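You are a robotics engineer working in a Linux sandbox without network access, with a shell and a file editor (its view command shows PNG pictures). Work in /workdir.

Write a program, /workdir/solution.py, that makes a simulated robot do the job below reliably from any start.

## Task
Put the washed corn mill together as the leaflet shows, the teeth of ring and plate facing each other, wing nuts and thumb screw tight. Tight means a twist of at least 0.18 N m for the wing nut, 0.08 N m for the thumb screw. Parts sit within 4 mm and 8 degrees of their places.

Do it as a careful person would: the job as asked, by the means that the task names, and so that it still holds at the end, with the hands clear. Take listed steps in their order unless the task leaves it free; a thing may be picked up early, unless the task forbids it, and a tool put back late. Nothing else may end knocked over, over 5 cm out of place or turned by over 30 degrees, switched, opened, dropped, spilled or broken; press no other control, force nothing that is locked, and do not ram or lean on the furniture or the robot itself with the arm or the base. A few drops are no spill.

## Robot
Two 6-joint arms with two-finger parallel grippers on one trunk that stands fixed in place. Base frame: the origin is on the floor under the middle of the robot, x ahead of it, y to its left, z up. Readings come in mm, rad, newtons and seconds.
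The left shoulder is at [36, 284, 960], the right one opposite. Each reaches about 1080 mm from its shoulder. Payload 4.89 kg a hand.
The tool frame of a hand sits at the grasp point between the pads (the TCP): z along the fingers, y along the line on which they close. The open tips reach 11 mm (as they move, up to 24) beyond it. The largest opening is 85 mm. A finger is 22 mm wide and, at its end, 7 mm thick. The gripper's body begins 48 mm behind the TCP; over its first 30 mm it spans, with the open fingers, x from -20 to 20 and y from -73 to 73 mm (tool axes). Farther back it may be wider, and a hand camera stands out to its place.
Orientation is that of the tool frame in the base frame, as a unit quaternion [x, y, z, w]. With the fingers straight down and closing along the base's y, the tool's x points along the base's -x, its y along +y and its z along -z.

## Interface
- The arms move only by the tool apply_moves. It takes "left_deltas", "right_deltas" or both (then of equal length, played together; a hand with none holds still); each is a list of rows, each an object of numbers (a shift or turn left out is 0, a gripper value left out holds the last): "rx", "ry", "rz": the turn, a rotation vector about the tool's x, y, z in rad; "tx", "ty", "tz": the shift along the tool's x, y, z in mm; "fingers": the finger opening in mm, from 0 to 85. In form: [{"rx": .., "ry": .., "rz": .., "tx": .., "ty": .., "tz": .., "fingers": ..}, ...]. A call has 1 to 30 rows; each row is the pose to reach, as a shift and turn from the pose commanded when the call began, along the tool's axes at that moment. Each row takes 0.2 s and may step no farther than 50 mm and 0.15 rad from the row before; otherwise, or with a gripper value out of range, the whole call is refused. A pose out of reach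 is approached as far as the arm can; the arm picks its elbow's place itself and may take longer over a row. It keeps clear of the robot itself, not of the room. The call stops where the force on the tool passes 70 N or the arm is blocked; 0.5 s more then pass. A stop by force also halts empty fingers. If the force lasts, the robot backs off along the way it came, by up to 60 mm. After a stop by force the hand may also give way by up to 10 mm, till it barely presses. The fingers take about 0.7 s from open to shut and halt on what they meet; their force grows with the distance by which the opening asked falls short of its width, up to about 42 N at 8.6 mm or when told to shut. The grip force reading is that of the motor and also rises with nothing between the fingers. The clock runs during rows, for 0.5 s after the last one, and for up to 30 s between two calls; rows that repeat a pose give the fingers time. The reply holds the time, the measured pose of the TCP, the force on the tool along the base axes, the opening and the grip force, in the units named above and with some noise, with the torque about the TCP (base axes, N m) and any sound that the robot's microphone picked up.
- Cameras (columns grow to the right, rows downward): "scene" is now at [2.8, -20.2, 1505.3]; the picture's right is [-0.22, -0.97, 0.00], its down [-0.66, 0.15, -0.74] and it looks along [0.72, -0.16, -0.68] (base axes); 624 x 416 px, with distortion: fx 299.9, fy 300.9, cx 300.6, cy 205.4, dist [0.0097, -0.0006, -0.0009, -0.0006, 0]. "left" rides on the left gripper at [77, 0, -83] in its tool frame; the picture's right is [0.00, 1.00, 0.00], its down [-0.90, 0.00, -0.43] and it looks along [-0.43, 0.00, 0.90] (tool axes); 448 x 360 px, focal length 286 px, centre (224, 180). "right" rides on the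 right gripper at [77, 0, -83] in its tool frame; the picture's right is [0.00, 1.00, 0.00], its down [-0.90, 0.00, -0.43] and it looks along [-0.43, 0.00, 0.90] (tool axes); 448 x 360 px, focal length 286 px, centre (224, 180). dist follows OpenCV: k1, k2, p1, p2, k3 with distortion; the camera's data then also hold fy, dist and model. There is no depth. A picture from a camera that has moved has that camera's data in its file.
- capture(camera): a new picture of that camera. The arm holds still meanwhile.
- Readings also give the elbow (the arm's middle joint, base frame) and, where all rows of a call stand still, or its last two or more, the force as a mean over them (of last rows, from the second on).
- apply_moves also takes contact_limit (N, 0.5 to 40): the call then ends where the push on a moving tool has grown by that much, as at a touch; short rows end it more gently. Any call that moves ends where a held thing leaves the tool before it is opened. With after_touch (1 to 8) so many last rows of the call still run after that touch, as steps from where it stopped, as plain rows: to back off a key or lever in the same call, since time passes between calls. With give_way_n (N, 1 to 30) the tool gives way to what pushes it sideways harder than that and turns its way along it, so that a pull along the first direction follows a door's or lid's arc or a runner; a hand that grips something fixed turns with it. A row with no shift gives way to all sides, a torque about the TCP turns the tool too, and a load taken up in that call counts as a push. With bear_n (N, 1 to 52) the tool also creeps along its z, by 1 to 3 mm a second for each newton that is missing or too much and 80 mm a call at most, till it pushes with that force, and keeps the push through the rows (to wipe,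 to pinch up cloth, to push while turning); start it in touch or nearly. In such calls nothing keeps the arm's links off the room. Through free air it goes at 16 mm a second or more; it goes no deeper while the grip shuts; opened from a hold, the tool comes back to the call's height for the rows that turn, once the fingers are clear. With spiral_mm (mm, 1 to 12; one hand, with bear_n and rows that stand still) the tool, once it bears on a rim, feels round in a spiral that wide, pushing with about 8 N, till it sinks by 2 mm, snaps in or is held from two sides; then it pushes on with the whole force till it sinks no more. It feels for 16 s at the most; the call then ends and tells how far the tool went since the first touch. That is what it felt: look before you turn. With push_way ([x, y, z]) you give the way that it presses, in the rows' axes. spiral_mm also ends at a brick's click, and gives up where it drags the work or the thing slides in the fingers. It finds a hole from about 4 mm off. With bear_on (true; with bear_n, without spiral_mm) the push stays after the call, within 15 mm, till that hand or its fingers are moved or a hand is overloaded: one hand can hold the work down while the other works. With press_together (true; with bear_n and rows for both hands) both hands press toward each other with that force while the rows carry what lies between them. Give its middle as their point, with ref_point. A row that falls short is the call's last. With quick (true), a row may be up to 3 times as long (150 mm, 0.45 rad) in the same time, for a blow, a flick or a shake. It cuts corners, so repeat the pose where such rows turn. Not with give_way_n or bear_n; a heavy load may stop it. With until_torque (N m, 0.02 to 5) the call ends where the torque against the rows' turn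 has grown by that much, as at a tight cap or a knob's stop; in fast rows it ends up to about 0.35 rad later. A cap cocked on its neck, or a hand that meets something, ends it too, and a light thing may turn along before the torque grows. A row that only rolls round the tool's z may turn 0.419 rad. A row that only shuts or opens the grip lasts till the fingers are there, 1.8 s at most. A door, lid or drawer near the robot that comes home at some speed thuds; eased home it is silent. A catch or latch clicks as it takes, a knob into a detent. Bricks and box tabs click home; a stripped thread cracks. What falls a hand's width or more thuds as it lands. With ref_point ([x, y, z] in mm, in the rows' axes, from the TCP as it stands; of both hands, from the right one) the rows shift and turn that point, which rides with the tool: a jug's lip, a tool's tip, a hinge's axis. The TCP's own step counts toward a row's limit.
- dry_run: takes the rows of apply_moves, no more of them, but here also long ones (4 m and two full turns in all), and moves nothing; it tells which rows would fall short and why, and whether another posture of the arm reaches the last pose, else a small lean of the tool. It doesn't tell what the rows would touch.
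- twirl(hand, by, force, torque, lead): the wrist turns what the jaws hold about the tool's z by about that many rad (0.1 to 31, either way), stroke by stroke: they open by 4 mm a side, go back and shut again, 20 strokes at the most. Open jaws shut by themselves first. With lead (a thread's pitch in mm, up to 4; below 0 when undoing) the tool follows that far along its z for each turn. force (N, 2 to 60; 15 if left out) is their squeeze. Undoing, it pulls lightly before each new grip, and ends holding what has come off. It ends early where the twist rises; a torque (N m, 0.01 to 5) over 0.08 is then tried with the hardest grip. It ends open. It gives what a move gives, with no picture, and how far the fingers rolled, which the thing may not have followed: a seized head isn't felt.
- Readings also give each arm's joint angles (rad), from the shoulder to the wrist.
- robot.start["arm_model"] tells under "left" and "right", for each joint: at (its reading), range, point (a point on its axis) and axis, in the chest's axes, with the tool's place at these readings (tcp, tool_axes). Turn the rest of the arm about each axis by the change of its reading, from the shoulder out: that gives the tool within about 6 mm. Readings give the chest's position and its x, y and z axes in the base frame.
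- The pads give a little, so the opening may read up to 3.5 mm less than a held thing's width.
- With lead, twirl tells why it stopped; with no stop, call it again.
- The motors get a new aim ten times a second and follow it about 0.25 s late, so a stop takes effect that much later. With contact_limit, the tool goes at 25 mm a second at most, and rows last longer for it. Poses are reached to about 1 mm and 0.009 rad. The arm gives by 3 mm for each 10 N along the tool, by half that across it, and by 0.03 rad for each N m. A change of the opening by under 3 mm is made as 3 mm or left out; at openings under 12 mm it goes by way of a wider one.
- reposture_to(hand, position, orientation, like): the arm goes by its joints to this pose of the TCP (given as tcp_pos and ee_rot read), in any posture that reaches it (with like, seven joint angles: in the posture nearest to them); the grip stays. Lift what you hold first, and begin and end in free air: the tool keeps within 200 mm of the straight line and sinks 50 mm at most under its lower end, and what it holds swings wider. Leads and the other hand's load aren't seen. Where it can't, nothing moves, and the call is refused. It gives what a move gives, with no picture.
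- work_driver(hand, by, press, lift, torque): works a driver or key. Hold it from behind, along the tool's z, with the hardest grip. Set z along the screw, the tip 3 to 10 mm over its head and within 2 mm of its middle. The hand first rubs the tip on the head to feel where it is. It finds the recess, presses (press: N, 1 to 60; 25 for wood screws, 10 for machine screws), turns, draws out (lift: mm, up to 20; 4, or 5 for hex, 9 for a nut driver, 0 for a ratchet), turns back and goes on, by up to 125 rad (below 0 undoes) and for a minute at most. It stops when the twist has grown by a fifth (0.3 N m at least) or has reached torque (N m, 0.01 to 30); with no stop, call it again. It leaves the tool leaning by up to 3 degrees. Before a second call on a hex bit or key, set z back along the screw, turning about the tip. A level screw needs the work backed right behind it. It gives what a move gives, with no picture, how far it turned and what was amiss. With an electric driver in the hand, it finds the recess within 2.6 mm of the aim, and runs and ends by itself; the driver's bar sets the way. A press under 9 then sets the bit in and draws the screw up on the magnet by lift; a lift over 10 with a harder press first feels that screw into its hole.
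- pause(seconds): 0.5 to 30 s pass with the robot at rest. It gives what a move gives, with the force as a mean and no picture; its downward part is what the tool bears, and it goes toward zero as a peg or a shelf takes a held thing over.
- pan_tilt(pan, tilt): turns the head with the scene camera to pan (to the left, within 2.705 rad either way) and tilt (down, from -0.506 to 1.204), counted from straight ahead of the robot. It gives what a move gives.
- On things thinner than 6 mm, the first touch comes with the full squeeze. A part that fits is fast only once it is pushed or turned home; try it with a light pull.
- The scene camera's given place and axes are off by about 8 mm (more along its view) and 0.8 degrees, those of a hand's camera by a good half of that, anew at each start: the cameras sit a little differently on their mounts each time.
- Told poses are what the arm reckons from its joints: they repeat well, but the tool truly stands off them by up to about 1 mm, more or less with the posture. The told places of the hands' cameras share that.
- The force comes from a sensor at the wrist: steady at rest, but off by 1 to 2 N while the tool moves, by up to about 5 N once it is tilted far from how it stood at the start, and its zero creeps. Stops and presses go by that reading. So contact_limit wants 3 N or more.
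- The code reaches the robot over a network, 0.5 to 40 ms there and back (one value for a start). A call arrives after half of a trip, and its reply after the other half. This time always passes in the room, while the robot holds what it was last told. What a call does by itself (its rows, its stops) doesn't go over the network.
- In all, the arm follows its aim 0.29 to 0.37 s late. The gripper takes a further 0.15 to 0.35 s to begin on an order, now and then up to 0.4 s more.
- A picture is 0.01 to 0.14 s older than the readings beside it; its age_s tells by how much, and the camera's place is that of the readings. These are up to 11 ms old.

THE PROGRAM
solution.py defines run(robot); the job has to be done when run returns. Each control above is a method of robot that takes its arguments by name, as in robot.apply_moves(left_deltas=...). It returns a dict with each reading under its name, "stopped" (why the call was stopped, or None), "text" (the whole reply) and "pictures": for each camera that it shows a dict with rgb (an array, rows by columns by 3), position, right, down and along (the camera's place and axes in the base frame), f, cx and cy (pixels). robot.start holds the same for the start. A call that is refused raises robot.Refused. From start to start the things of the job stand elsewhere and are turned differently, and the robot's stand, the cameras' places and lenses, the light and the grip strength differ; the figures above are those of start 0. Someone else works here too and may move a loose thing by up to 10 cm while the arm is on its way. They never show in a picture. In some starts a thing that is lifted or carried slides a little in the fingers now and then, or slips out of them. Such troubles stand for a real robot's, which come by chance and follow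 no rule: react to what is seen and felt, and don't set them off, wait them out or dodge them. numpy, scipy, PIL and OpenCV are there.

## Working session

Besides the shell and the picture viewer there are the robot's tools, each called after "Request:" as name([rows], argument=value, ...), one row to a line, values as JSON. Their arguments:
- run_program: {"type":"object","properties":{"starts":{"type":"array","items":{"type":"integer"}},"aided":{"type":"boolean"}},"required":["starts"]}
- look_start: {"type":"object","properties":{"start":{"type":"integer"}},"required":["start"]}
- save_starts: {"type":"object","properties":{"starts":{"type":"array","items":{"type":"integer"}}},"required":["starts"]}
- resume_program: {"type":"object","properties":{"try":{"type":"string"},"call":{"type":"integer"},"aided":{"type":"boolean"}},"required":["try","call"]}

Start 0 reads:
clock: 0.0
left_tcp_pos: [586.8, 190.0, 1088.0]
left_ee_rot: [0.0, 1.0, 0.0, 0.0]
left_contact_force: [0.0, 0.0, 0.0]
left_ft_torque: [0.0, 0.0, 0.0]
left_gripper_width: 85.3
left_gripper_force: 0.1
left_joint angles: [0.176, 0.164, 0.0, 1.532, 1.696, 1.571, 0.176]
left_elbow: [127.0, 401.1, 1379.0]
right_tcp_pos: [568.2, -295.4, 1188.9]
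right_ee_rot: [0.001, 1.0, 0.0, 0.0]
right_contact_force: [0.0, 0.0, 0.0]
right_ft_torque: [0.0, 0.0, 0.0]
right_gripper_width: 85.3
right_gripper_force: 0.1
right_joint angles: [-0.017, 0.04, 0.0, 1.412, 1.452, 1.571, -0.017]
right_elbow: [77.0, -412.9, 1385.2]
chest position: [-0.1, 0.2, 960.0]
chest axes: [[1.0, -0.0004, 0.0], [0.0004, 1.0, 0.0], [0.0, 0.0, 1.0]]
head pan, tilt: [-0.223, 0.744]
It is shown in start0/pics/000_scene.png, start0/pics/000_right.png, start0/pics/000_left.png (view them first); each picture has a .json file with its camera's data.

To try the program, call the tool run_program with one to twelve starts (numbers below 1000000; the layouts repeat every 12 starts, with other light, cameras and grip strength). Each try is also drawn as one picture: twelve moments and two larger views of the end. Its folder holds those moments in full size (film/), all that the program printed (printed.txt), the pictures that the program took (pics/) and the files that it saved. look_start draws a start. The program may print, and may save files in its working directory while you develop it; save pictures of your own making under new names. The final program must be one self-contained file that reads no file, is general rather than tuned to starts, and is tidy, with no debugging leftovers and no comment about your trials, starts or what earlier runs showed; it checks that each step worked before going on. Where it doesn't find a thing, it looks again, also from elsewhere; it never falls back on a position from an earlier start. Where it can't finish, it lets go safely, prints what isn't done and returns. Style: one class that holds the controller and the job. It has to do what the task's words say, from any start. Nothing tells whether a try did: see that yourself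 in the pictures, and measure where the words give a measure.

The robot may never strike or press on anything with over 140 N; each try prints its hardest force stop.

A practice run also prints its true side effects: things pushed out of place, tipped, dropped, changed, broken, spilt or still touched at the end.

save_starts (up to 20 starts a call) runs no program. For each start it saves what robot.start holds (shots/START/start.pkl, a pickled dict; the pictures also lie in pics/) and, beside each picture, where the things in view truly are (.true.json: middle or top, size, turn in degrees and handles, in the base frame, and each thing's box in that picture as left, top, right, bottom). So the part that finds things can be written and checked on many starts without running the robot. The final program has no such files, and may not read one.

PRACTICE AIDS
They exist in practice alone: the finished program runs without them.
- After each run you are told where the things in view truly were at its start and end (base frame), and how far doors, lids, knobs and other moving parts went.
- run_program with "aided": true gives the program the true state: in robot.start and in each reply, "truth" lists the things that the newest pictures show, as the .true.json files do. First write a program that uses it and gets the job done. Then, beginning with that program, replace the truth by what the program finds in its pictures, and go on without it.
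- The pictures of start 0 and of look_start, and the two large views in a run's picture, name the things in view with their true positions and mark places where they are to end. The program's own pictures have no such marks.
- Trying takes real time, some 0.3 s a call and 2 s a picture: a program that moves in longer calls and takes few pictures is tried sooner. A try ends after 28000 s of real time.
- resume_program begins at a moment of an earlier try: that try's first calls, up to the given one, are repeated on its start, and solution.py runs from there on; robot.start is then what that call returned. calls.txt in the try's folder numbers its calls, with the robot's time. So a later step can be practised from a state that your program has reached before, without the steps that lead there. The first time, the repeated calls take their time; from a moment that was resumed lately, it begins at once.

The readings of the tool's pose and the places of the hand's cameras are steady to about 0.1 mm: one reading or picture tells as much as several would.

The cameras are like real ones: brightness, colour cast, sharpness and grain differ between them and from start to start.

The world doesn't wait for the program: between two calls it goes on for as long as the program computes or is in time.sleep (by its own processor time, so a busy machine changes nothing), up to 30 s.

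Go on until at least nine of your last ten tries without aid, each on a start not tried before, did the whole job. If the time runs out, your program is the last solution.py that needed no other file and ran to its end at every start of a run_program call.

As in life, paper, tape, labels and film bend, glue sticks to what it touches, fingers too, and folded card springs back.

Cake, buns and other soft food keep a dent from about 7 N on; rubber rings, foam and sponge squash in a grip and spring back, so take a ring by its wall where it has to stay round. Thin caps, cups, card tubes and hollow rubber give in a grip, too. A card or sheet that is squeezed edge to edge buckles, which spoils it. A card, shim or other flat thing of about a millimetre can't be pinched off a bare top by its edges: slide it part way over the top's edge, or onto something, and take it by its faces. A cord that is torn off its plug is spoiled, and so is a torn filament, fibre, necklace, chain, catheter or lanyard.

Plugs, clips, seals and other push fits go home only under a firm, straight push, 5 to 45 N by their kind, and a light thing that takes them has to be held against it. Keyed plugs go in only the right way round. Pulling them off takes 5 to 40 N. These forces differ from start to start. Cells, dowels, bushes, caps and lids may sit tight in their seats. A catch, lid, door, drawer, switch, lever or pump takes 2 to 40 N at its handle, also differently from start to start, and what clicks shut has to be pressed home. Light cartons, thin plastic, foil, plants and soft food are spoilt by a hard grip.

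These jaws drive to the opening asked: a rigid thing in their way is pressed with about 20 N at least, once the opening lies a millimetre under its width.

```bash
cd /workdir; ls -laR . | head -50; cat start0/pics/*.json; nproc; python3 -c "import cv2, scipy, numpy; print(cv2.__version__, scipy.__version__, numpy.__version__)"
```

```text
.:
total 16
drwxr-xr-x  4 agent agent 4096 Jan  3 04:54 .
drwxr-xr-x 22 root  root  4096 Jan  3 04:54 ..
drwxr-xr-x  2 agent agent 4096 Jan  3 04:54 pics
drwxr-xr-x  3 agent agent 4096 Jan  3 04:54 start0

./pics:
total 8
drwxr-xr-x 2 agent agent 4096 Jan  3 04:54 .
drwxr-xr-x 4 agent agent 4096 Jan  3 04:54 ..

./start0:
total 12
drwxr-xr-x 3 agent agent 4096 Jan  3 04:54 .
drwxr-xr-x 4 agent agent 4096 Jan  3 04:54 ..
drwxr-xr-x 2 agent agent 4096 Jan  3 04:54 pics

./start0/pics:
total 916
drwxr-xr-x 2 agent agent   4096 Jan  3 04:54 .
drwxr-xr-x 3 agent agent   4096 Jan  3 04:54 ..
-rw-r--r-- 1 agent agent    191 Jan  1  1970 000_left.json
-rw-r--r-- 1 agent agent 246724 Jan  1  1970 000_left.png
-rw-r--r-- 1 agent agent    192 Jan  1  1970 000_right.json
-rw-r--r-- 1 agent agent 277771 Jan  1  1970 000_right.png
-rw-r--r-- 1 agent agent    275 Jan  1  1970 000_scene.json
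-rw-r--r-- 1 agent agent 388732 Jan  1  1970 000_scene.png
{"position": [510.1, 190.0, 1172.4], "right": [0.0017, 1.0, 0.0], "down": [0.9026, -0.0015, 0.4306], "along": [0.4306, -0.0008, -0.9026], "f": 285.8, "cx": 224.0, "cy": 180.0, "age_s": 0.067}{"position": [491.9, -294.8, 1272.4], "right": [0.0032, 1.0, 0.0004], "down": [0.903, -0.0031, 0.4296], "along": [0.4296, -0.001, -0.903], "f": 285.8, "cx": 224.0, "cy": 180.0, "age_s": 0.078}{"position": [2.8, -20.2, 1505.3], "right": [-0.2227, -0.9749, 0.0], "down": [-0.6598, 0.1507, -0.7362], "along": [0.7177, -0.1639, -0.6767], "f": 299.9, "cx": 300.6, "cy": 205.4, "fy": 300.9, "dist": [0.0097, -0.0006, -0.0009, -0.0006, 0], "model": "radial", "age_s": 0.093}2
4.12.0 1.16.1 2.3.5
```

View /workdir/start0/pics/000_scene.png

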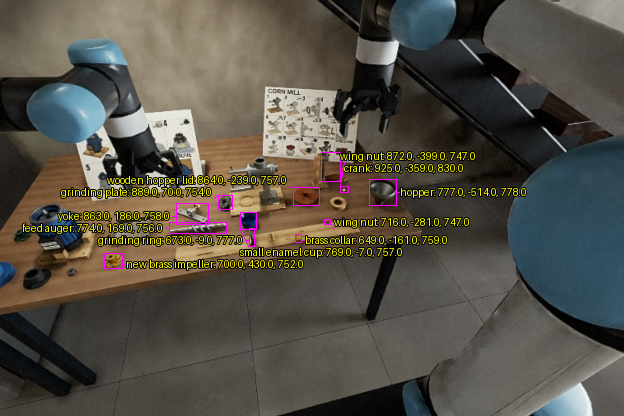

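View /workdir/start0/pics/000_right.png

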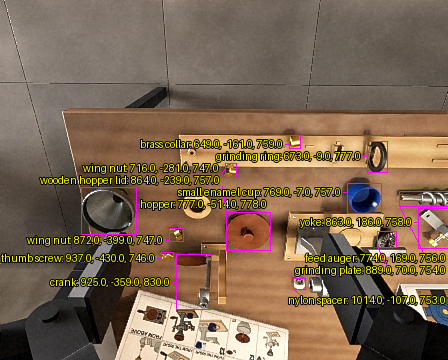

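View /workdir/start0/pics/000_left.png

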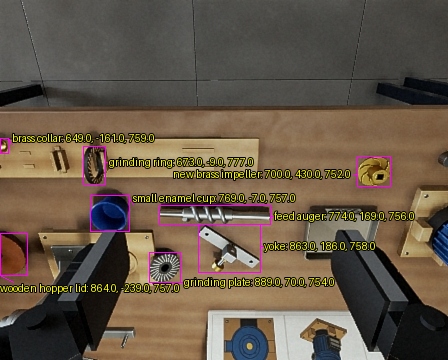

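Request:
save_starts(starts=[0,1,2,3,4,5,6,7,8,9,10,11])

```text
shots/0: start.pkl, pics/000_scene.true.json, pics/000_right.true.json, pics/000_left.true.json
shots/1: start.pkl, pics/000_scene.true.json, pics/000_right.true.json, pics/000_left.true.json
shots/2: start.pkl, pics/000_scene.true.json, pics/000_right.true.json, pics/000_left.true.json
shots/3: start.pkl, pics/000_scene.true.json, pics/000_right.true.json, pics/000_left.true.json
shots/4: start.pkl, pics/000_scene.true.json, pics/000_right.true.json, pics/000_left.true.json
shots/5: start.pkl, pics/000_scene.true.json, pics/000_right.true.json, pics/000_left.true.json
shots/6: start.pkl, pics/000_scene.true.json, pics/000_right.true.json, pics/000_left.true.json
shots/7: start.pkl, pics/000_scene.true.json, pics/000_right.true.json, pics/000_left.true.json
shots/8: start.pkl, pics/000_scene.true.json, pics/000_right.true.json, pics/000_left.true.json
shots/9: start.pkl, pics/000_scene.true.json, pics/000_right.true.json, pics/000_left.true.json
shots/10: start.pkl, pics/000_scene.true.json, pics/000_right.true.json, pics/000_left.true.json
shots/11: start.pkl, pics/000_scene.true.json, pics/000_right.true.json, pics/000_left.true.json
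```

```bash
cd /workdir; ls -R shots/0; cat shots/0/pics/000_scene.true.json; echo; cat shots/0/pics/000_right.true.json; echo; cat shots/0/pics/000_left.true.json; python3 -c "
import pickle
d=pickle.load(open('shots/0/start.pkl','rb'))
for k,v in d.items():
    if k!='pictures': print(k,v)
print({k:{a:(b if a!='rgb' else b.shape) for a,b in v.items()} for k,v in d['pictures'].items()})
"
```

```text
shots/0:
pics
start.pkl

shots/0/pics:
000_left.json
000_left.png
000_left.true.json
000_right.json
000_right.png
000_right.true.json
000_scene.json
000_scene.png
000_scene.true.json
{"time_s": 0.0, "things": [{"name": "feed auger", "centre": [774.0, 169.0, 756.0], "size": [188.0, 31.0, 32.0], "yaw": 88.0, "tilt": 157, "foot_top_z": [735.0, 776.0], "box": [169, 222, 226, 233]}, {"name": "grinding ring", "centre": [673.0, -9.0, 777.0], "size": [7.0, 58.0, 58.0], "yaw": -90.0, "tilt": 3, "foot_top_z": [746.0, 808.0], "box": [249, 228, 254, 246]}, {"name": "grinding plate", "centre": [889.0, 70.0, 754.0], "size": [18.0, 58.0, 58.0], "yaw": 106.0, "tilt": 85, "foot_top_z": [730.0, 778.0], "box": [218, 195, 232, 209]}, {"name": "brass collar", "centre": [649.0, -161.0, 759.0], "size": [16.0, 21.0, 22.0], "yaw": -79.0, "tilt": 0, "foot_top_z": [748.0, 770.0], "box": [295, 234, 301, 242]}, {"name": "yoke", "centre": [863.0, 186.0, 758.0], "size": [53.0, 128.0, 37.0], "yaw": 142.0, "tilt": 0, "foot_top_z": [740.0, 777.0], "box": [176, 203, 208, 224]}, {"name": "nylon spacer", "centre": [1014.0, -107.0, 753.0], "size": [12.0, 26.0, 27.0], "yaw": 3.0, "tilt": 18, "foot_top_z": [736.0, 770.0]}, {"name": "crank", "centre": [925.0, -359.0, 830.0], "size": [78.0, 26.0, 137.0], "yaw": -90.0, "tilt": 0, "foot_top_z": [761.0, 898.0], "box": [321, 152, 340, 181]}, {"name": "hopper", "centre":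 [777.0, -514.0, 778.0], "size": [96.0, 96.0, 76.0], "yaw": -175.0, "tilt": 0, "foot_top_z": [740.0, 816.0], "box": [369, 179, 396, 205]}, {"name": "wooden hopper lid", "centre": [864.0, -239.0, 757.0], "size": [100.0, 98.0, 35.0], "yaw": 17.0, "tilt": 0, "foot_top_z": [740.0, 775.0], "box": [293, 187, 319, 205]}, {"name": "small enamel cup", "centre": [769.0, -7.0, 757.0], "size": [60.0, 57.0, 35.0], "yaw": -33.0, "tilt": 0, "foot_top_z": [740.0, 775.0], "box": [240, 212, 256, 229]}, {"name": "wing nut", "centre": [716.0, -281.0, 747.0], "size": [34.0, 15.0, 21.0], "yaw": -5.0, "tilt": 88, "foot_top_z": [735.0, 760.0], "box": [324, 219, 330, 224]}, {"name": "wing nut", "centre": [872.0, -399.0, 747.0], "size": [34.0, 15.0, 21.0], "yaw": 33.0, "tilt": 90, "foot_top_z": [740.0, 755.0], "box": [340, 186, 348, 192]}, {"name": "thumb screw", "centre": [937.0, -430.0, 746.0], "size": [24.0, 13.0, 29.0], "yaw": 126.0, "tilt": 104, "foot_top_z": [736.0, 755.0]}, {"name": "new brass impeller", "centre": [700.0, 430.0, 752.0], "size": [52.0, 52.0, 24.0], "yaw": -90.0, "tilt": 0, "foot_top_z": [740.0, 764.0], "box": [104, 253, 122, 268]}]}
{"time_s": 0.0, "things": [{"name": "feed auger", "centre": [774.0, 169.0, 756.0], "size": [188.0, 31.0, 32.0], "yaw": 88.0, "tilt": 157, "foot_top_z": [735.0, 776.0], "box": [399, 191, 448, 206]}, {"name": "grinding ring", "centre": [673.0, -9.0, 777.0], "size": [7.0, 58.0, 58.0], "yaw": -90.0, "tilt": 3, "foot_top_z": [746.0, 808.0], "box": [367, 141, 387, 172]}, {"name": "grinding plate", "centre": [889.0, 70.0, 754.0], "size": [18.0, 58.0, 58.0], "yaw": 106.0, "tilt": 85, "foot_top_z": [730.0, 778.0], "box": [377, 231, 396, 247]}, {"name": "brass collar", "centre": [649.0, -161.0, 759.0], "size": [16.0, 21.0, 22.0], "yaw": -79.0, "tilt": 0,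 "foot_top_z": [748.0, 770.0], "box": [289, 135, 300, 148]}, {"name": "yoke", "centre": [863.0, 186.0, 758.0], "size": [53.0, 128.0, 37.0], "yaw": 142.0, "tilt": 0, "foot_top_z": [740.0, 777.0], "box": [418, 208, 448, 248]}, {"name": "nylon spacer", "centre": [1014.0, -107.0, 753.0], "size": [12.0, 26.0, 27.0], "yaw": 3.0, "tilt": 18, "foot_top_z": [736.0, 770.0], "box": [293, 278, 305, 289]}, {"name": "crank", "centre": [925.0, -359.0, 830.0], "size": [78.0, 26.0, 137.0], "yaw": -90.0, "tilt": 0, "foot_top_z": [761.0, 898.0], "box": [176, 254, 211, 309]}, {"name": "hopper", "centre": [777.0, -514.0, 778.0], "size": [96.0, 96.0, 76.0], "yaw": -175.0, "tilt": 0, "foot_top_z": [740.0, 816.0], "box": [81, 187, 136, 234]}, {"name": "wooden hopper lid", "centre": [864.0, -239.0, 757.0], "size": [100.0, 98.0, 35.0], "yaw": 17.0, "tilt": 0, "foot_top_z": [740.0, 775.0], "box": [226, 212, 270, 250]}, {"name": "small enamel cup", "centre": [769.0, -7.0, 757.0], "size": [60.0, 57.0, 35.0], "yaw": -33.0, "tilt": 0, "foot_top_z": [740.0, 775.0], "box": [347, 183, 381, 213]}, {"name": "wing nut", "centre": [716.0, -281.0, 747.0], "size": [34.0, 15.0, 21.0], "yaw": -5.0, "tilt": 88, "foot_top_z": [735.0, 760.0], "box": [225, 163, 236, 177]}, {"name": "wing nut", "centre": [872.0, -399.0, 747.0], "size": [34.0, 15.0, 21.0], "yaw": 33.0, "tilt": 90, "foot_top_z": [740.0, 755.0], "box": [169, 228, 183, 241]}, {"name": "thumb screw", "centre": [937.0, -430.0, 746.0], "size": [24.0, 13.0, 29.0], "yaw": 126.0, "tilt": 104, "foot_top_z": [736.0, 755.0], "box": [161, 252, 173, 261]}, {"name": "new brass impeller", "centre": [700.0, 430.0, 752.0], "size": [52.0, 52.0, 24.0], "yaw": -90.0, "tilt": 0, "foot_top_z": [740.0, 764.0]}]}
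{"time_s": 0.0, "things": [{"name": "feed auger", "centre": [774.0, 169.0, 756.0], "size": [188.0, 31.0, 32.0], "yaw": 88.0, "tilt": 157, "foot_top_z": [735.0, 776.0], "box": [159, 205, 270, 224]}, {"name": "grinding ring", "centre": [673.0, -9.0, 777.0], "size": [7.0, 58.0, 58.0], "yaw": -90.0, "tilt": 3, "foot_top_z": [746.0, 808.0], "box": [83, 146, 105, 184]}, {"name": "grinding plate", "centre": [889.0, 70.0, 754.0], "size": [18.0, 58.0, 58.0], "yaw": 106.0, "tilt": 85, "foot_top_z": [730.0, 778.0], "box": [149, 252, 180, 282]}, {"name": "brass collar", "centre": [649.0, -161.0, 759.0], "size": [16.0, 21.0, 22.0], "yaw": -79.0, "tilt": 0, "foot_top_z": [748.0, 770.0], "box": [0, 138, 8, 153]}, {"name": "yoke", "centre": [863.0, 186.0, 758.0], "size": [53.0, 128.0, 37.0], "yaw": 142.0, "tilt": 0, "foot_top_z": [740.0, 777.0], "box": [198, 224, 260, 272]}, {"name": "nylon spacer", "centre": [1014.0, -107.0, 753.0], "size": [12.0, 26.0, 27.0], "yaw": 3.0, "tilt": 18, "foot_top_z": [736.0, 770.0]}, {"name": "crank", "centre": [925.0, -359.0, 830.0], "size": [78.0, 26.0, 137.0], "yaw": -90.0, "tilt": 0, "foot_top_z": [761.0, 898.0]}, {"name": "hopper", "centre": [777.0, -514.0, 778.0], "size": [96.0, 96.0, 76.0], "yaw": -175.0, "tilt": 0, "foot_top_z": [740.0, 816.0]}, {"name": "wooden hopper lid", "centre": [864.0, -239.0, 757.0], "size": [100.0, 98.0, 35.0], "yaw": 17.0, "tilt": 0, "foot_top_z": [740.0, 775.0], "box": [0, 233, 27, 275]}, {"name": "small enamel cup", "centre": [769.0, -7.0, 757.0], "size": [60.0, 57.0, 35.0], "yaw": -33.0, "tilt": 0, "foot_top_z": [740.0, 775.0], "box": [90, 195, 129, 231]}, {"name": "wing nut", "centre": [716.0, -281.0, 747.0], "size": [34.0, 15.0, 21.0], "yaw": -5.0, "tilt": 88, "foot_top_z": [735.0, 760.0]}, {"name": "wing nut", "centre":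 [872.0, -399.0, 747.0], "size": [34.0, 15.0, 21.0], "yaw": 33.0, "tilt": 90, "foot_top_z": [740.0, 755.0]}, {"name": "thumb screw", "centre": [937.0, -430.0, 746.0], "size": [24.0, 13.0, 29.0], "yaw": 126.0, "tilt": 104, "foot_top_z": [736.0, 755.0]}, {"name": "new brass impeller", "centre": [700.0, 430.0, 752.0], "size": [52.0, 52.0, 24.0], "yaw": -90.0, "tilt": 0, "foot_top_z": [740.0, 764.0], "box": [357, 156, 390, 186]}]}stopped None
text clock: 0.0
left_tcp_pos: [586.8, 190.0, 1088.0]
left_ee_rot: [0.0, 1.0, 0.0, 0.0]
left_contact_force: [0.0, 0.0, 0.0]
left_ft_torque: [0.0, 0.0, 0.0]
left_gripper_width: 85.3
left_gripper_force: 0.1
left_joint angles: [0.176, 0.164, 0.0, 1.532, 1.696, 1.571, 0.176]
left_elbow: [127.0, 401.1, 1379.0]
right_tcp_pos: [568.2, -295.4, 1188.9]
right_ee_rot: [0.001, 1.0, 0.0, 0.0]
right_contact_force: [0.0, 0.0, 0.0]
right_ft_torque: [0.0, 0.0, 0.0]
right_gripper_width: 85.3
right_gripper_force: 0.1
right_joint angles: [-0.017, 0.04, 0.0, 1.412, 1.452, 1.571, -0.017]
right_elbow: [77.0, -412.9, 1385.2]
chest position: [-0.1, 0.2, 960.0]
chest axes: [[1.0, -0.0004, 0.0], [0.0004, 1.0, 0.0], [0.0, 0.0, 1.0]]
head pan, tilt: [-0.223, 0.744]
clock 0.0
left_tcp_pos [586.8, 190.0, 1088.0]
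left_ee_rot [0.0, 1.0, 0.0, 0.0]
left_contact_force [0.0, 0.0, 0.0]
left_ft_torque [0.0, 0.0, 0.0]
left_gripper_width 85.3
left_gripper_force 0.1
left_joint angles [0.176, 0.164, 0.0, 1.532, 1.696, 1.571, 0.176]
left_elbow [127.0, 401.1, 1379.0]
right_tcp_pos [568.2, -295.4, 1188.9]
right_ee_rot [0.001, 1.0, 0.0, 0.0]
right_contact_force [0.0, 0.0, 0.0]
right_ft_torque [0.0, 0.0, 0.0]
right_gripper_width 85.3
right_gripper_force 0.1
right_joint angles [-0.017, 0.04, 0.0, 1.412, 1.452, 1.571, -0.017]
right_elbow [77.0, -412.9, 1385.2]
chest position [-0.1, 0.2, 960.0]
chest axes [[1.0, -0.0004, 0.0], [0.0004, 1.0, 0.0], [0.0, 0.0, 1.0]]
head pan, tilt [-0.223, 0.744]
arm_model {'left': {'at': [0.17558, 0.16441, 0.0, 1.53222, 1.69663, 1.57062, 0.17541], 'range': [[-2.96706, 2.96706], [-1.65806, 1.95477], [0.0, 0.0], [0.03491, 2.86234], [-1.15192, 4.76475], [-2.96706, 2.96706], [-3.05433, 3.05433]], 'point': [[60.0, 420.0, 0.0], [35.9, 284.1, 0.0], [35.9, 284.1, 0.0], [127.3, 400.9, 419.3], [510.2, 333.0, 370.1], [488.0, 207.9, 370.1], [586.5, 190.5, 270.1]], 'axis': [[0.0, 0.0, -1.0], [0.1747, 0.9846, 0.0], [0.0, 0.0, 0.0], [0.1747, 0.9846, 0.0], [-0.1747, -0.9846, 0.0], [0.9846, -0.1747, 0.0001], [0.0, 0.0001, 1.0]], 'slides': [False, False, False, False, False, False, False], 'tcp': [586.5, 190.4, 128.0], 'tool_axes': [[-1.0, 0.0002, 0.0], [0.0002, 1.0, -0.0001], [0.0, -0.0001, -1.0]]}, 'right': {'at': [-0.01815, 0.03944, 0.0, 1.41267, 1.45124, 1.57027, -0.01693], 'range': [[-2.96706, 2.96706], [-1.65806, 1.95477], [0.0, 0.0], [0.03491, 2.86234], [-1.15192, 4.76475], [-2.96706, 2.96706], [-3.05433, 3.05433]], 'point': [[60.0, -420.0, 0.0], [62.5, -282.0, 0.0], [62.5, -282.0, 0.0], [76.9, -413.3, 424.7], [466.1, -420.4, 471.1], [468.4, -293.4, 471.1], [568.3, -295.2, 371.0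]], 'axis': [[0.0, 0.0, 1.0], [0.0182, 0.9998, 0.0], [0.0, 0.0, 0.0], [0.0182, 0.9998, 0.0], [-0.0182, -0.9998, 0.0], [-0.9998, 0.0182, 0.0008], [-0.0008, 0.0005, -1.0]], 'slides': [False, False, False, False, False, False, False], 'tcp': [568.2, -295.1, 229.0], 'tool_axes': [[-1.0, 0.0013, 0.0008], [0.0013, 1.0, 0.0005], [-0.0008, 0.0005, -1.0]]}}
{'scene': {'position': array([   2.8,  -20.2, 1505.3]), 'right': array([-0.2227, -0.9749,  0.    ]), 'down': array([-0.6598,  0.1507, -0.7362]), 'along': array([ 0.7177, -0.1639, -0.6767]), 'f': 299.9, 'cx': 300.6, 'cy': 205.4, 'fy': 300.9, 'dist': array([ 0.0097, -0.0006, -0.0009, -0.0006,  0.    ]), 'model': 'radial', 'age_s': 0.093, 'rgb': (416, 624, 3)}, 'right': {'position': array([ 491.9, -294.8, 1272.4]), 'right': array([3.2e-03, 1.0e+00, 4.0e-04]), 'down': array([ 0.903 , -0.0031,  0.4296]), 'along': array([ 0.4296, -0.001 , -0.903 ]), 'f': 285.8, 'cx': 224.0, 'cy': 180.0, 'age_s': 0.078, 'rgb': (360, 448, 3)}, 'left': {'position': array([ 510.1,  190. , 1172.4]), 'right': array([0.0017, 1.    , 0.    ]), 'down': array([ 0.9026, -0.0015,  0.4306]), 'along': array([ 4.306e-01, -8.000e-04, -9.026e-01]), 'f': 285.8, 'cx': 224.0, 'cy': 180.0, 'age_s': 0.067, 'rgb': (360, 448, 3)}}
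```

```bash
cd /workdir; mkdir -p w; cat > w/mont.py <<'E'
import sys, cv2, numpy as np
def mont(files, out, cols, scale=1.0, labels=True):
    ims=[]
    for f in files:
        im=cv2.imread(f) if isinstance(f,str) else f
        if scale!=1: im=cv2.resize(im,None,fx=scale,fy=scale,interpolation=cv2.INTER_CUBIC)
        if labels and isinstance(f,str): cv2.putText(im,f[-28:],(3,12),0,0.4,(0,255,255),1)
        ims.append(im)
    h=max(i.shape[0] for i in ims); w=max(i.shape[1] for i in ims)
    rows=(len(ims)+cols-1)//cols
    M=np.zeros((rows*h,cols*w,3),np.uint8)
    for k,i in enumerate(ims):
        r,c=divmod(k,cols); M[r*h:r*h+i.shape[0],c*w:c*w+i.shape[1]]=i
    cv2.imwrite(out,M)
if __name__=='__main__':
    mont(sys.argv[4:],sys.argv[1],int(sys.argv[2]),float(sys.argv[3]))
E
python3 w/mont.py w/a.png 3 1 shots/{0,1,2,3,4,5,6,7,8,9,10,11}/pics/000_scene.png
python3 - <<'E'
import json,pickle
for s in range(12):
    d=pickle.load(open(f'shots/{s}/start.pkl','rb'))
    print('---',s,d['chest position'],d['chest axes'][0],d['left_tcp_pos'],d['right_tcp_pos'],d['head pan, tilt'], d['pictures']['scene']['f'],d['pictures']['left']['f'],d['pictures']['right']['f'],d['pictures']['left']['position']-d['left_tcp_pos'])
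    for t in json.load(open(f'shots/{s}/pics/000_scene.true.json'))['things']:
        print('  ',t['name'],t['centre'],t['size'],t['yaw'],t['tilt'],{k:v for k,v in t.items() if k not in('name','centre','size','yaw','tilt','box','foot_top_z')})
E
```

```text
--- 0 [-0.1, 0.2, 960.0] [1.0, -0.0004, 0.0] [586.8, 190.0, 1088.0] [568.2, -295.4, 1188.9] [-0.223, 0.744] 299.9 285.8 285.8 [-76.7   0.   84.4]
   feed auger [774.0, 169.0, 756.0] [188.0, 31.0, 32.0] 88.0 157 {}
   grinding ring [673.0, -9.0, 777.0] [7.0, 58.0, 58.0] -90.0 3 {}
   grinding plate [889.0, 70.0, 754.0] [18.0, 58.0, 58.0] 106.0 85 {}
   brass collar [649.0, -161.0, 759.0] [16.0, 21.0, 22.0] -79.0 0 {}
   yoke [863.0, 186.0, 758.0] [53.0, 128.0, 37.0] 142.0 0 {}
   nylon spacer [1014.0, -107.0, 753.0] [12.0, 26.0, 27.0] 3.0 18 {}
   crank [925.0, -359.0, 830.0] [78.0, 26.0, 137.0] -90.0 0 {}
   hopper [777.0, -514.0, 778.0] [96.0, 96.0, 76.0] -175.0 0 {}
   wooden hopper lid [864.0, -239.0, 757.0] [100.0, 98.0, 35.0] 17.0 0 {}
   small enamel cup [769.0, -7.0, 757.0] [60.0, 57.0, 35.0] -33.0 0 {}
   wing nut [716.0, -281.0, 747.0] [34.0, 15.0, 21.0] -5.0 88 {}
   wing nut [872.0, -399.0, 747.0] [34.0, 15.0, 21.0] 33.0 90 {}
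   thumb screw [937.0, -430.0, 746.0] [24.0, 13.0, 29.0] 126.0 104 {}
   new brass impeller [700.0, 430.0, 752.0] [52.0, 52.0, 24.0] -90.0 0 {}
--- 1 [-0.0, 0.1, 960.0] [1.0, 0.0, 0.0] [577.3, 387.3, 1162.1] [531.5, -178.9, 1089.8] [0.122, 0.744] 244.2 285.8 285.8 [-76.4  -0.4  84.1]
   feed auger [676.0, 335.0, 764.0] [188.0, 31.0, 32.0] -90.0 3 {}
   grinding ring [673.0, 191.0, 777.0] [7.0, 58.0, 58.0] -90.0 3 {}
   grinding plate [653.0, -95.0, 757.0] [18.0, 58.0, 58.0] -3.0 90 {}
   brass collar [744.0, 16.0, 751.0] [16.0, 21.0, 22.0] -14.0 0 {}
   yoke [882.0, 390.0, 758.0] [53.0, 128.0, 37.0] 117.0 0 {}
   nylon spacer [746.0, 368.0, 753.0] [12.0, 26.0, 27.0] -175.0 18 {}
   crank [925.0, -159.0, 830.0] [78.0, 26.0, 137.0] -90.0 0 {}
   hopper [833.0, -215.0, 778.0] [96.0, 96.0, 76.0] -96.0 0 {}
   wooden hopper lid [935.0, 0.0, 757.0] [100.0, 98.0, 35.0] 108.0 0 {}
   small enamel cup [774.0, 251.0, 757.0] [60.0, 57.0, 35.0] -86.0 0 {}
   wing nut [745.0, 166.0, 747.0] [34.0, 15.0, 21.0] -64.0 90 {}
   wing nut [632.0, -242.0, 747.0] [34.0, 15.0, 21.0] 172.0 90 {}
   thumb screw [730.0, -123.0, 746.0] [24.0, 13.0, 29.0] 42.0 104 {}
--- 2 [-0.0, 0.0, 960.0] [1.0, 0.0, 0.0] [472.1, 45.3, 1144.4] [491.7, -447.8, 1090.9] [-0.389, 0.738] 297.2 285.8 285.8 [-76.5  -0.4  84.5]
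   feed auger [676.0, -65.0, 764.0] [188.0, 31.0, 32.0] -90.0 3 {}
   grinding ring [673.0, -209.0, 777.0] [7.0, 58.0, 58.0] -90.0 3 {}
   grinding plate [713.0, -331.0, 756.0] [18.0, 58.0, 58.0] 180.0 102 {}
   brass collar [749.0, -146.0, 751.0] [16.0, 21.0, 22.0] 13.0 0 {}
   yoke [877.0, -26.0, 758.0] [53.0, 128.0, 37.0] 124.0 0 {}
   nylon spacer [790.0, -207.0, 753.0] [12.0, 26.0, 27.0] -160.0 18 {}
   crank [925.0, -559.0, 830.0] [78.0, 26.0, 137.0] -90.0 0 {}
   hopper [767.0, -593.0, 778.0] [96.0, 96.0, 76.0] -107.0 0 {}
   wooden hopper lid [856.0, -445.0, 757.0] [100.0, 98.0, 35.0] -90.0 0 {}
   small enamel cup [740.0, -37.0, 757.0] [60.0, 57.0, 35.0] -14.0 0 {}
   wing nut [939.0, -462.0, 747.0] [34.0, 15.0, 21.0] 86.0 90 {}
   wing nut [942.0, -422.0, 747.0] [34.0, 15.0, 21.0] -168.0 90 {}
--- 3 [0.0, -0.1, 960.1] [1.0, 0.0, 0.0] [540.5, 145.4, 1162.4] [467.2, -309.7, 1164.8] [-0.258, 0.763] 261.4 285.8 285.8 [-76.4  -0.2  84.1]
   feed auger [704.0, -54.0, 764.0] [188.0, 31.0, 32.0] 175.0 17 {}
   grinding ring [673.0, -109.0, 777.0] [7.0, 58.0, 58.0] -90.0 3 {}
   grinding plate [673.0, 70.0, 776.0] [18.0, 58.0, 58.0] -173.0 15 {}
   brass collar [604.0, 39.0, 750.0] [16.0, 21.0, 22.0] -58.0 162 {}
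   yoke [780.0, 121.0, 758.0] [53.0, 128.0, 37.0] 54.0 0 {}
   nylon spacer [628.0, -222.0, 753.0] [12.0, 26.0, 27.0] 106.0 18 {}
   crank [925.0, -459.0, 830.0] [78.0, 26.0, 137.0] -90.0 0 {}
   hopper [741.0, -451.0, 778.0] [96.0, 96.0, 76.0] 108.0 0 {}
   wooden hopper lid [868.0, -310.0, 757.0] [100.0, 98.0, 35.0] 180.0 0 {}
   small enamel cup [947.0, -19.0, 757.0] [60.0, 57.0, 35.0] -98.0 0 {}
   wing nut [617.0, -167.0, 747.0] [34.0, 15.0, 21.0] -133.0 90 {}
   wing nut [722.0, -217.0, 747.0] [34.0, 15.0, 21.0] 128.0 90 {}
--- 4 [-0.1, 0.1, 959.9] [1.0, 0.0, 0.0] [505.2, 565.6, 1111.1] [382.9, 64.6, 1117.1] [0.485, 0.796] 296.3 285.8 285.8 [-76.7  -0.4  84.2]
   feed auger [351.0, 564.0, 764.0] [188.0, 31.0, 32.0] -49.0 0 {}
   grinding ring [517.0, 435.0, 777.0] [7.0, 58.0, 58.0] -45.0 3 {}
   grinding plate [639.0, 336.0, 759.0] [18.0, 58.0, 58.0] -50.0 87 {}
   brass collar [548.0, 527.0, 751.0] [16.0, 21.0, 22.0] -11.0 0 {}
   yoke [611.0, 724.0, 758.0] [53.0, 128.0, 37.0] 85.0 0 {}
   nylon spacer [865.0, 213.0, 753.0] [12.0, 26.0, 27.0] 70.0 18 {}
   crank [943.0, 365.0, 830.0] [78.0, 26.0, 137.0] -45.0 0 {}
   hopper [841.0, 491.0, 778.0] [96.0, 96.0, 76.0] -54.0 0 {}
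   wooden hopper lid [760.0, 364.0, 757.0] [100.0, 98.0, 35.0] -89.0 0 {}
   small enamel cup [488.0, 587.0, 757.0] [60.0, 57.0, 35.0] -35.0 0 {}
   wing nut [647.0, 419.0, 747.0] [34.0, 15.0, 21.0] -52.0 90 {}
   wing nut [578.0, 359.0, 755.0] [34.0, 15.0, 21.0] -96.0 90 {}
   thumb screw [794.0, 122.0, 746.0] [24.0, 13.0, 29.0] -51.0 104 {}
--- 5 [-0.1, -0.0, 960.1] [1.0, -0.0004, 0.0] [572.5, 214.5, 1097.6] [490.7, -270.6, 1185.3] [-0.094, 0.731] 269.3 285.8 285.8 [-76.5  -0.3  84.1]
   feed auger [676.0, 135.0, 764.0] [188.0, 31.0, 32.0] -90.0 3 {}
   grinding ring [673.0, -9.0, 777.0] [7.0, 58.0, 58.0] -90.0 3 {}
   grinding plate [995.0, -241.0, 749.0] [18.0, 58.0, 58.0] 51.0 90 {}
   brass collar [626.0, 25.0, 751.0] [16.0, 21.0, 22.0] -15.0 0 {}
   yoke [893.0, 220.0, 758.0] [53.0, 128.0, 37.0] 59.0 0 {}
   nylon spacer [981.0, -335.0, 753.0] [12.0, 26.0, 27.0] 22.0 18 {}
   crank [925.0, -359.0, 830.0] [78.0, 26.0, 137.0] -90.0 0 {}
   hopper [767.0, -426.0, 778.0] [96.0, 96.0, 76.0] -166.0 0 {}
   wooden hopper lid [766.0, -220.0, 757.0] [100.0, 98.0, 35.0] 71.0 0 {}
   small enamel cup [795.0, 105.0, 757.0] [60.0, 57.0, 35.0] 13.0 0 {}
   wing nut [619.0, -139.0, 747.0] [34.0, 15.0, 21.0] -90.0 90 {}
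   wing nut [628.0, -300.0, 747.0] [34.0, 15.0, 21.0] 44.0 90 {}
   thumb screw [679.0, -94.0, 757.0] [24.0, 13.0, 29.0] 29.0 120 {}
   new brass impeller [700.0, 430.0, 752.0] [52.0, 52.0, 24.0] -90.0 0 {}
--- 6 [-0.1, 0.0, 960.1] [1.0, -0.0004, 0.0] [553.1, 264.3, 1161.9] [513.3, -224.7, 1180.0] [-0.014, 0.735] 277.1 285.8 285.8 [-76.7  -0.3  84.2]
   feed auger [828.0, 288.0, 756.0] [188.0, 31.0, 32.0] 178.0 0 {}
   grinding ring [673.0, -9.0, 777.0] [7.0, 58.0, 58.0] -90.0 3 {}
   grinding plate [881.0, 90.0, 749.0] [18.0, 58.0, 58.0] -90.0 90 {}
   brass collar [751.0, 90.0, 751.0] [16.0, 21.0, 22.0] 23.0 0 {}
   yoke [846.0, 174.0, 758.0] [53.0, 128.0, 37.0] 84.0 0 {}
   nylon spacer [863.0, -343.0, 753.0] [12.0, 26.0, 27.0] -106.0 18 {}
   crank [925.0, -359.0, 830.0] [78.0, 26.0, 137.0] -90.0 0 {}
   hopper [753.0, -394.0, 778.0] [96.0, 96.0, 76.0] -2.0 0 {}
   wooden hopper lid [925.0, -211.0, 757.0] [100.0, 98.0, 35.0] 25.0 0 {}
   small enamel cup [780.0, 13.0, 757.0] [60.0, 57.0, 35.0] -81.0 0 {}
   wing nut [981.0, -355.0, 747.0] [34.0, 15.0, 21.0] 63.0 90 {}
   thumb screw [772.0, -253.0, 746.0] [24.0, 13.0, 29.0] -61.0 104 {}
--- 7 [-0.0, 0.0, 960.0] [1.0, 0.0, 0.0] [534.6, 168.6, 1172.5] [622.3, -419.4, 1151.0] [-0.166, 0.714] 279.6 285.8 285.8 [-76.5  -0.2  84.1]
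   feed auger [676.0, 135.0, 764.0] [188.0, 31.0, 32.0] -90.0 3 {}
   grinding ring [673.0, -9.0, 777.0] [7.0, 58.0, 58.0] -90.0 3 {}
   grinding plate [674.0, -123.0, 760.0] [18.0, 58.0, 58.0] -100.0 90 {}
   brass collar [782.0, -152.0, 751.0] [16.0, 21.0, 22.0] -129.0 0 {}
   yoke [933.0, 167.0, 758.0] [53.0, 128.0, 37.0] -149.0 0 {}
   nylon spacer [671.0, -308.0, 761.0] [12.0, 26.0, 27.0] -79.0 18 {}
   crank [925.0, -359.0, 830.0] [78.0, 26.0, 137.0] -90.0 0 {}
   hopper [786.0, -491.0, 778.0] [96.0, 96.0, 76.0] 164.0 0 {}
   wooden hopper lid [925.0, -213.0, 757.0] [100.0, 98.0, 35.0] 147.0 0 {}
   small enamel cup [771.0, 129.0, 757.0] [60.0, 57.0, 35.0] 158.0 0 {}
   wing nut [794.0, 29.0, 747.0] [34.0, 15.0, 21.0] 90.0 90 {}
   wing nut [670.0, -415.0, 747.0] [34.0, 15.0, 21.0] 152.0 90 {}
   thumb screw [677.0, -260.0, 754.0] [24.0, 13.0, 29.0] -161.0 104 {}
--- 8 [0.1, 0.1, 959.9] [1.0, 0.0, 0.0] [634.7, 241.4, 1094.5] [515.6, -318.2, 1106.9] [-0.049, 0.586] 273.6 285.8 285.8 [-76.3  -0.4  84.2]
   feed auger [676.0, 135.0, 764.0] [188.0, 31.0, 32.0] -90.0 3 {}
   grinding ring [673.0, -9.0, 777.0] [7.0, 58.0, 58.0] -90.0 3 {}
   grinding plate [766.0, -55.0, 749.0] [18.0, 58.0, 58.0] -7.0 90 {}
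   brass collar [724.0, 24.0, 751.0] [16.0, 21.0, 22.0] 89.0 0 {}
   yoke [1028.0, 44.0, 758.0] [53.0, 128.0, 37.0] 71.0 0 {}
   nylon spacer [681.0, -313.0, 761.0] [12.0, 26.0, 27.0] -66.0 18 {}
   crank [925.0, -359.0, 830.0] [78.0, 26.0, 137.0] -90.0 0 {}
   hopper [716.0, -456.0, 778.0] [96.0, 96.0, 76.0] -3.0 0 {}
   wooden hopper lid [845.0, -211.0, 757.0] [100.0, 98.0, 35.0] 92.0 0 {}
   small enamel cup [760.0, 143.0, 757.0] [60.0, 57.0, 35.0] 3.0 0 {}
   wing nut [751.0, -374.0, 747.0] [34.0, 15.0, 21.0] 8.0 90 {}
   wing nut [674.0, -231.0, 755.0] [34.0, 15.0, 21.0] -86.0 90 {}
   thumb screw [735.0, -242.0, 746.0] [24.0, 13.0, 29.0] -166.0 104 {}
   new brass impeller [700.0, 430.0, 752.0] [52.0, 52.0, 24.0] -90.0 0 {}
   scrap tray [820.0, 390.0, 751.0] [120.0, 100.0, 22.0] -90.0 0 {}
--- 9 [-0.0, -0.0, 959.9] [1.0, -0.0004, 0.0] [470.1, 61.9, 1150.9] [537.8, -381.9, 1190.6] [-0.342, 0.747] 240.4 285.8 285.8 [-76.4   0.2  84.4]
   feed auger [676.0, 35.0, 764.0] [188.0, 31.0, 32.0] -90.0 3 {}
   grinding ring [673.0, -109.0, 777.0] [7.0, 58.0, 58.0] -90.0 3 {}
   grinding plate [800.0, -23.0, 768.0] [18.0, 58.0, 58.0] 54.0 15 {}
   brass collar [621.0, -200.0, 751.0] [16.0, 21.0, 22.0] -15.0 0 {}
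   yoke [814.0, 131.0, 758.0] [53.0, 128.0, 37.0] -100.0 0 {}
   nylon spacer [880.0, -314.0, 753.0] [12.0, 26.0, 27.0] 74.0 18 {}
   crank [925.0, -459.0, 830.0] [78.0, 26.0, 137.0] -90.0 0 {}
   hopper [649.0, -548.0, 778.0] [96.0, 96.0, 76.0] 140.0 0 {}
   wooden hopper lid [756.0, -333.0, 758.0] [100.0, 98.0, 35.0] -143.0 1 {}
   small enamel cup [808.0, 44.0, 757.0] [60.0, 57.0, 35.0] -1.0 0 {}
   wing nut [888.0, -381.0, 747.0] [34.0, 15.0, 21.0] -152.0 121 {}
   wing nut [803.0, -200.0, 749.0] [34.0, 15.0, 21.0] 47.0 80 {}
   thumb screw [814.0, -546.0, 746.0] [24.0, 13.0, 29.0] -56.0 104 {}
--- 10 [-0.1, 0.0, 959.9] [1.0, 0.0, 0.0] [464.1, 97.6, 1159.1] [460.9, -413.1, 1191.1] [-0.154, 0.735] 332.7 285.8 285.8 [-76.5  -0.4  84.1]
   feed auger [652.0, 105.0, 764.0] [188.0, 31.0, 32.0] 68.0 12 {}
   grinding ring [673.0, -109.0, 777.0] [7.0, 58.0, 58.0] -90.0 3 {}
   grinding plate [979.0, -293.0, 749.0] [18.0, 58.0, 58.0] 148.0 90 {}
   brass collar [689.0, -371.0, 759.0] [16.0, 21.0, 22.0] -100.0 0 {}
   yoke [777.0, 79.0, 758.0] [53.0, 128.0, 37.0] -154.0 0 {}
   nylon spacer [737.0, -423.0, 753.0] [12.0, 26.0, 27.0] 3.0 18 {}
   crank [925.0, -459.0, 830.0] [78.0, 26.0, 137.0] -90.0 0 {}
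   hopper [833.0, -517.0, 778.0] [96.0, 96.0, 76.0] -67.0 0 {}
   wooden hopper lid [839.0, -303.0, 757.0] [100.0, 98.0, 35.0] 172.0 0 {}
   small enamel cup [885.0, 117.0, 757.0] [60.0, 57.0, 35.0] 13.0 0 {}
   wing nut [647.0, -310.0, 755.0] [34.0, 15.0, 21.0] 132.0 90 {}
   wing nut [707.0, -158.0, 755.0] [34.0, 15.0, 21.0] 111.0 90 {}
   thumb screw [645.0, -546.0, 746.0] [24.0, 13.0, 29.0] 94.0 104 {}
--- 11 [0.0, -0.1, 960.1] [1.0, 0.0, 0.0] [545.4, 130.0, 1144.6] [463.1, -316.3, 1147.7] [-0.199, 0.709] 303.1 285.8 285.8 [-76.4  -0.3  84.1]
   feed auger [739.0, -54.0, 757.0] [188.0, 31.0, 32.0] -178.0 13 {}
   grinding ring [673.0, -109.0, 777.0] [7.0, 58.0, 58.0] -90.0 3 {}
   grinding plate [1019.0, -293.0, 749.0] [18.0, 58.0, 58.0] -37.0 90 {}
   brass collar [781.0, -132.0, 751.0] [16.0, 21.0, 22.0] 76.0 0 {}
   yoke [889.0, 20.0, 758.0] [53.0, 128.0, 37.0] 81.0 0 {}
   nylon spacer [744.0, -167.0, 753.0] [12.0, 26.0, 27.0] 79.0 18 {}
   crank [925.0, -459.0, 830.0] [78.0, 26.0, 137.0] -90.0 0 {}
   hopper [672.0, -531.0, 778.0] [96.0, 96.0, 76.0] 169.0 0 {}
   wooden hopper lid [897.0, -303.0, 757.0] [100.0, 98.0, 35.0] -86.0 0 {}
   small enamel cup [736.0, 129.0, 757.0] [60.0, 57.0, 35.0] 19.0 0 {}
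   wing nut [731.0, -222.0, 747.0] [34.0, 15.0, 21.0] 29.0 90 {}
   wing nut [799.0, -271.0, 747.0] [34.0, 15.0, 21.0] 70.0 90 {}
   thumb screw [754.0, -389.0, 746.0] [24.0, 13.0, 29.0] 55.0 104 {}
```

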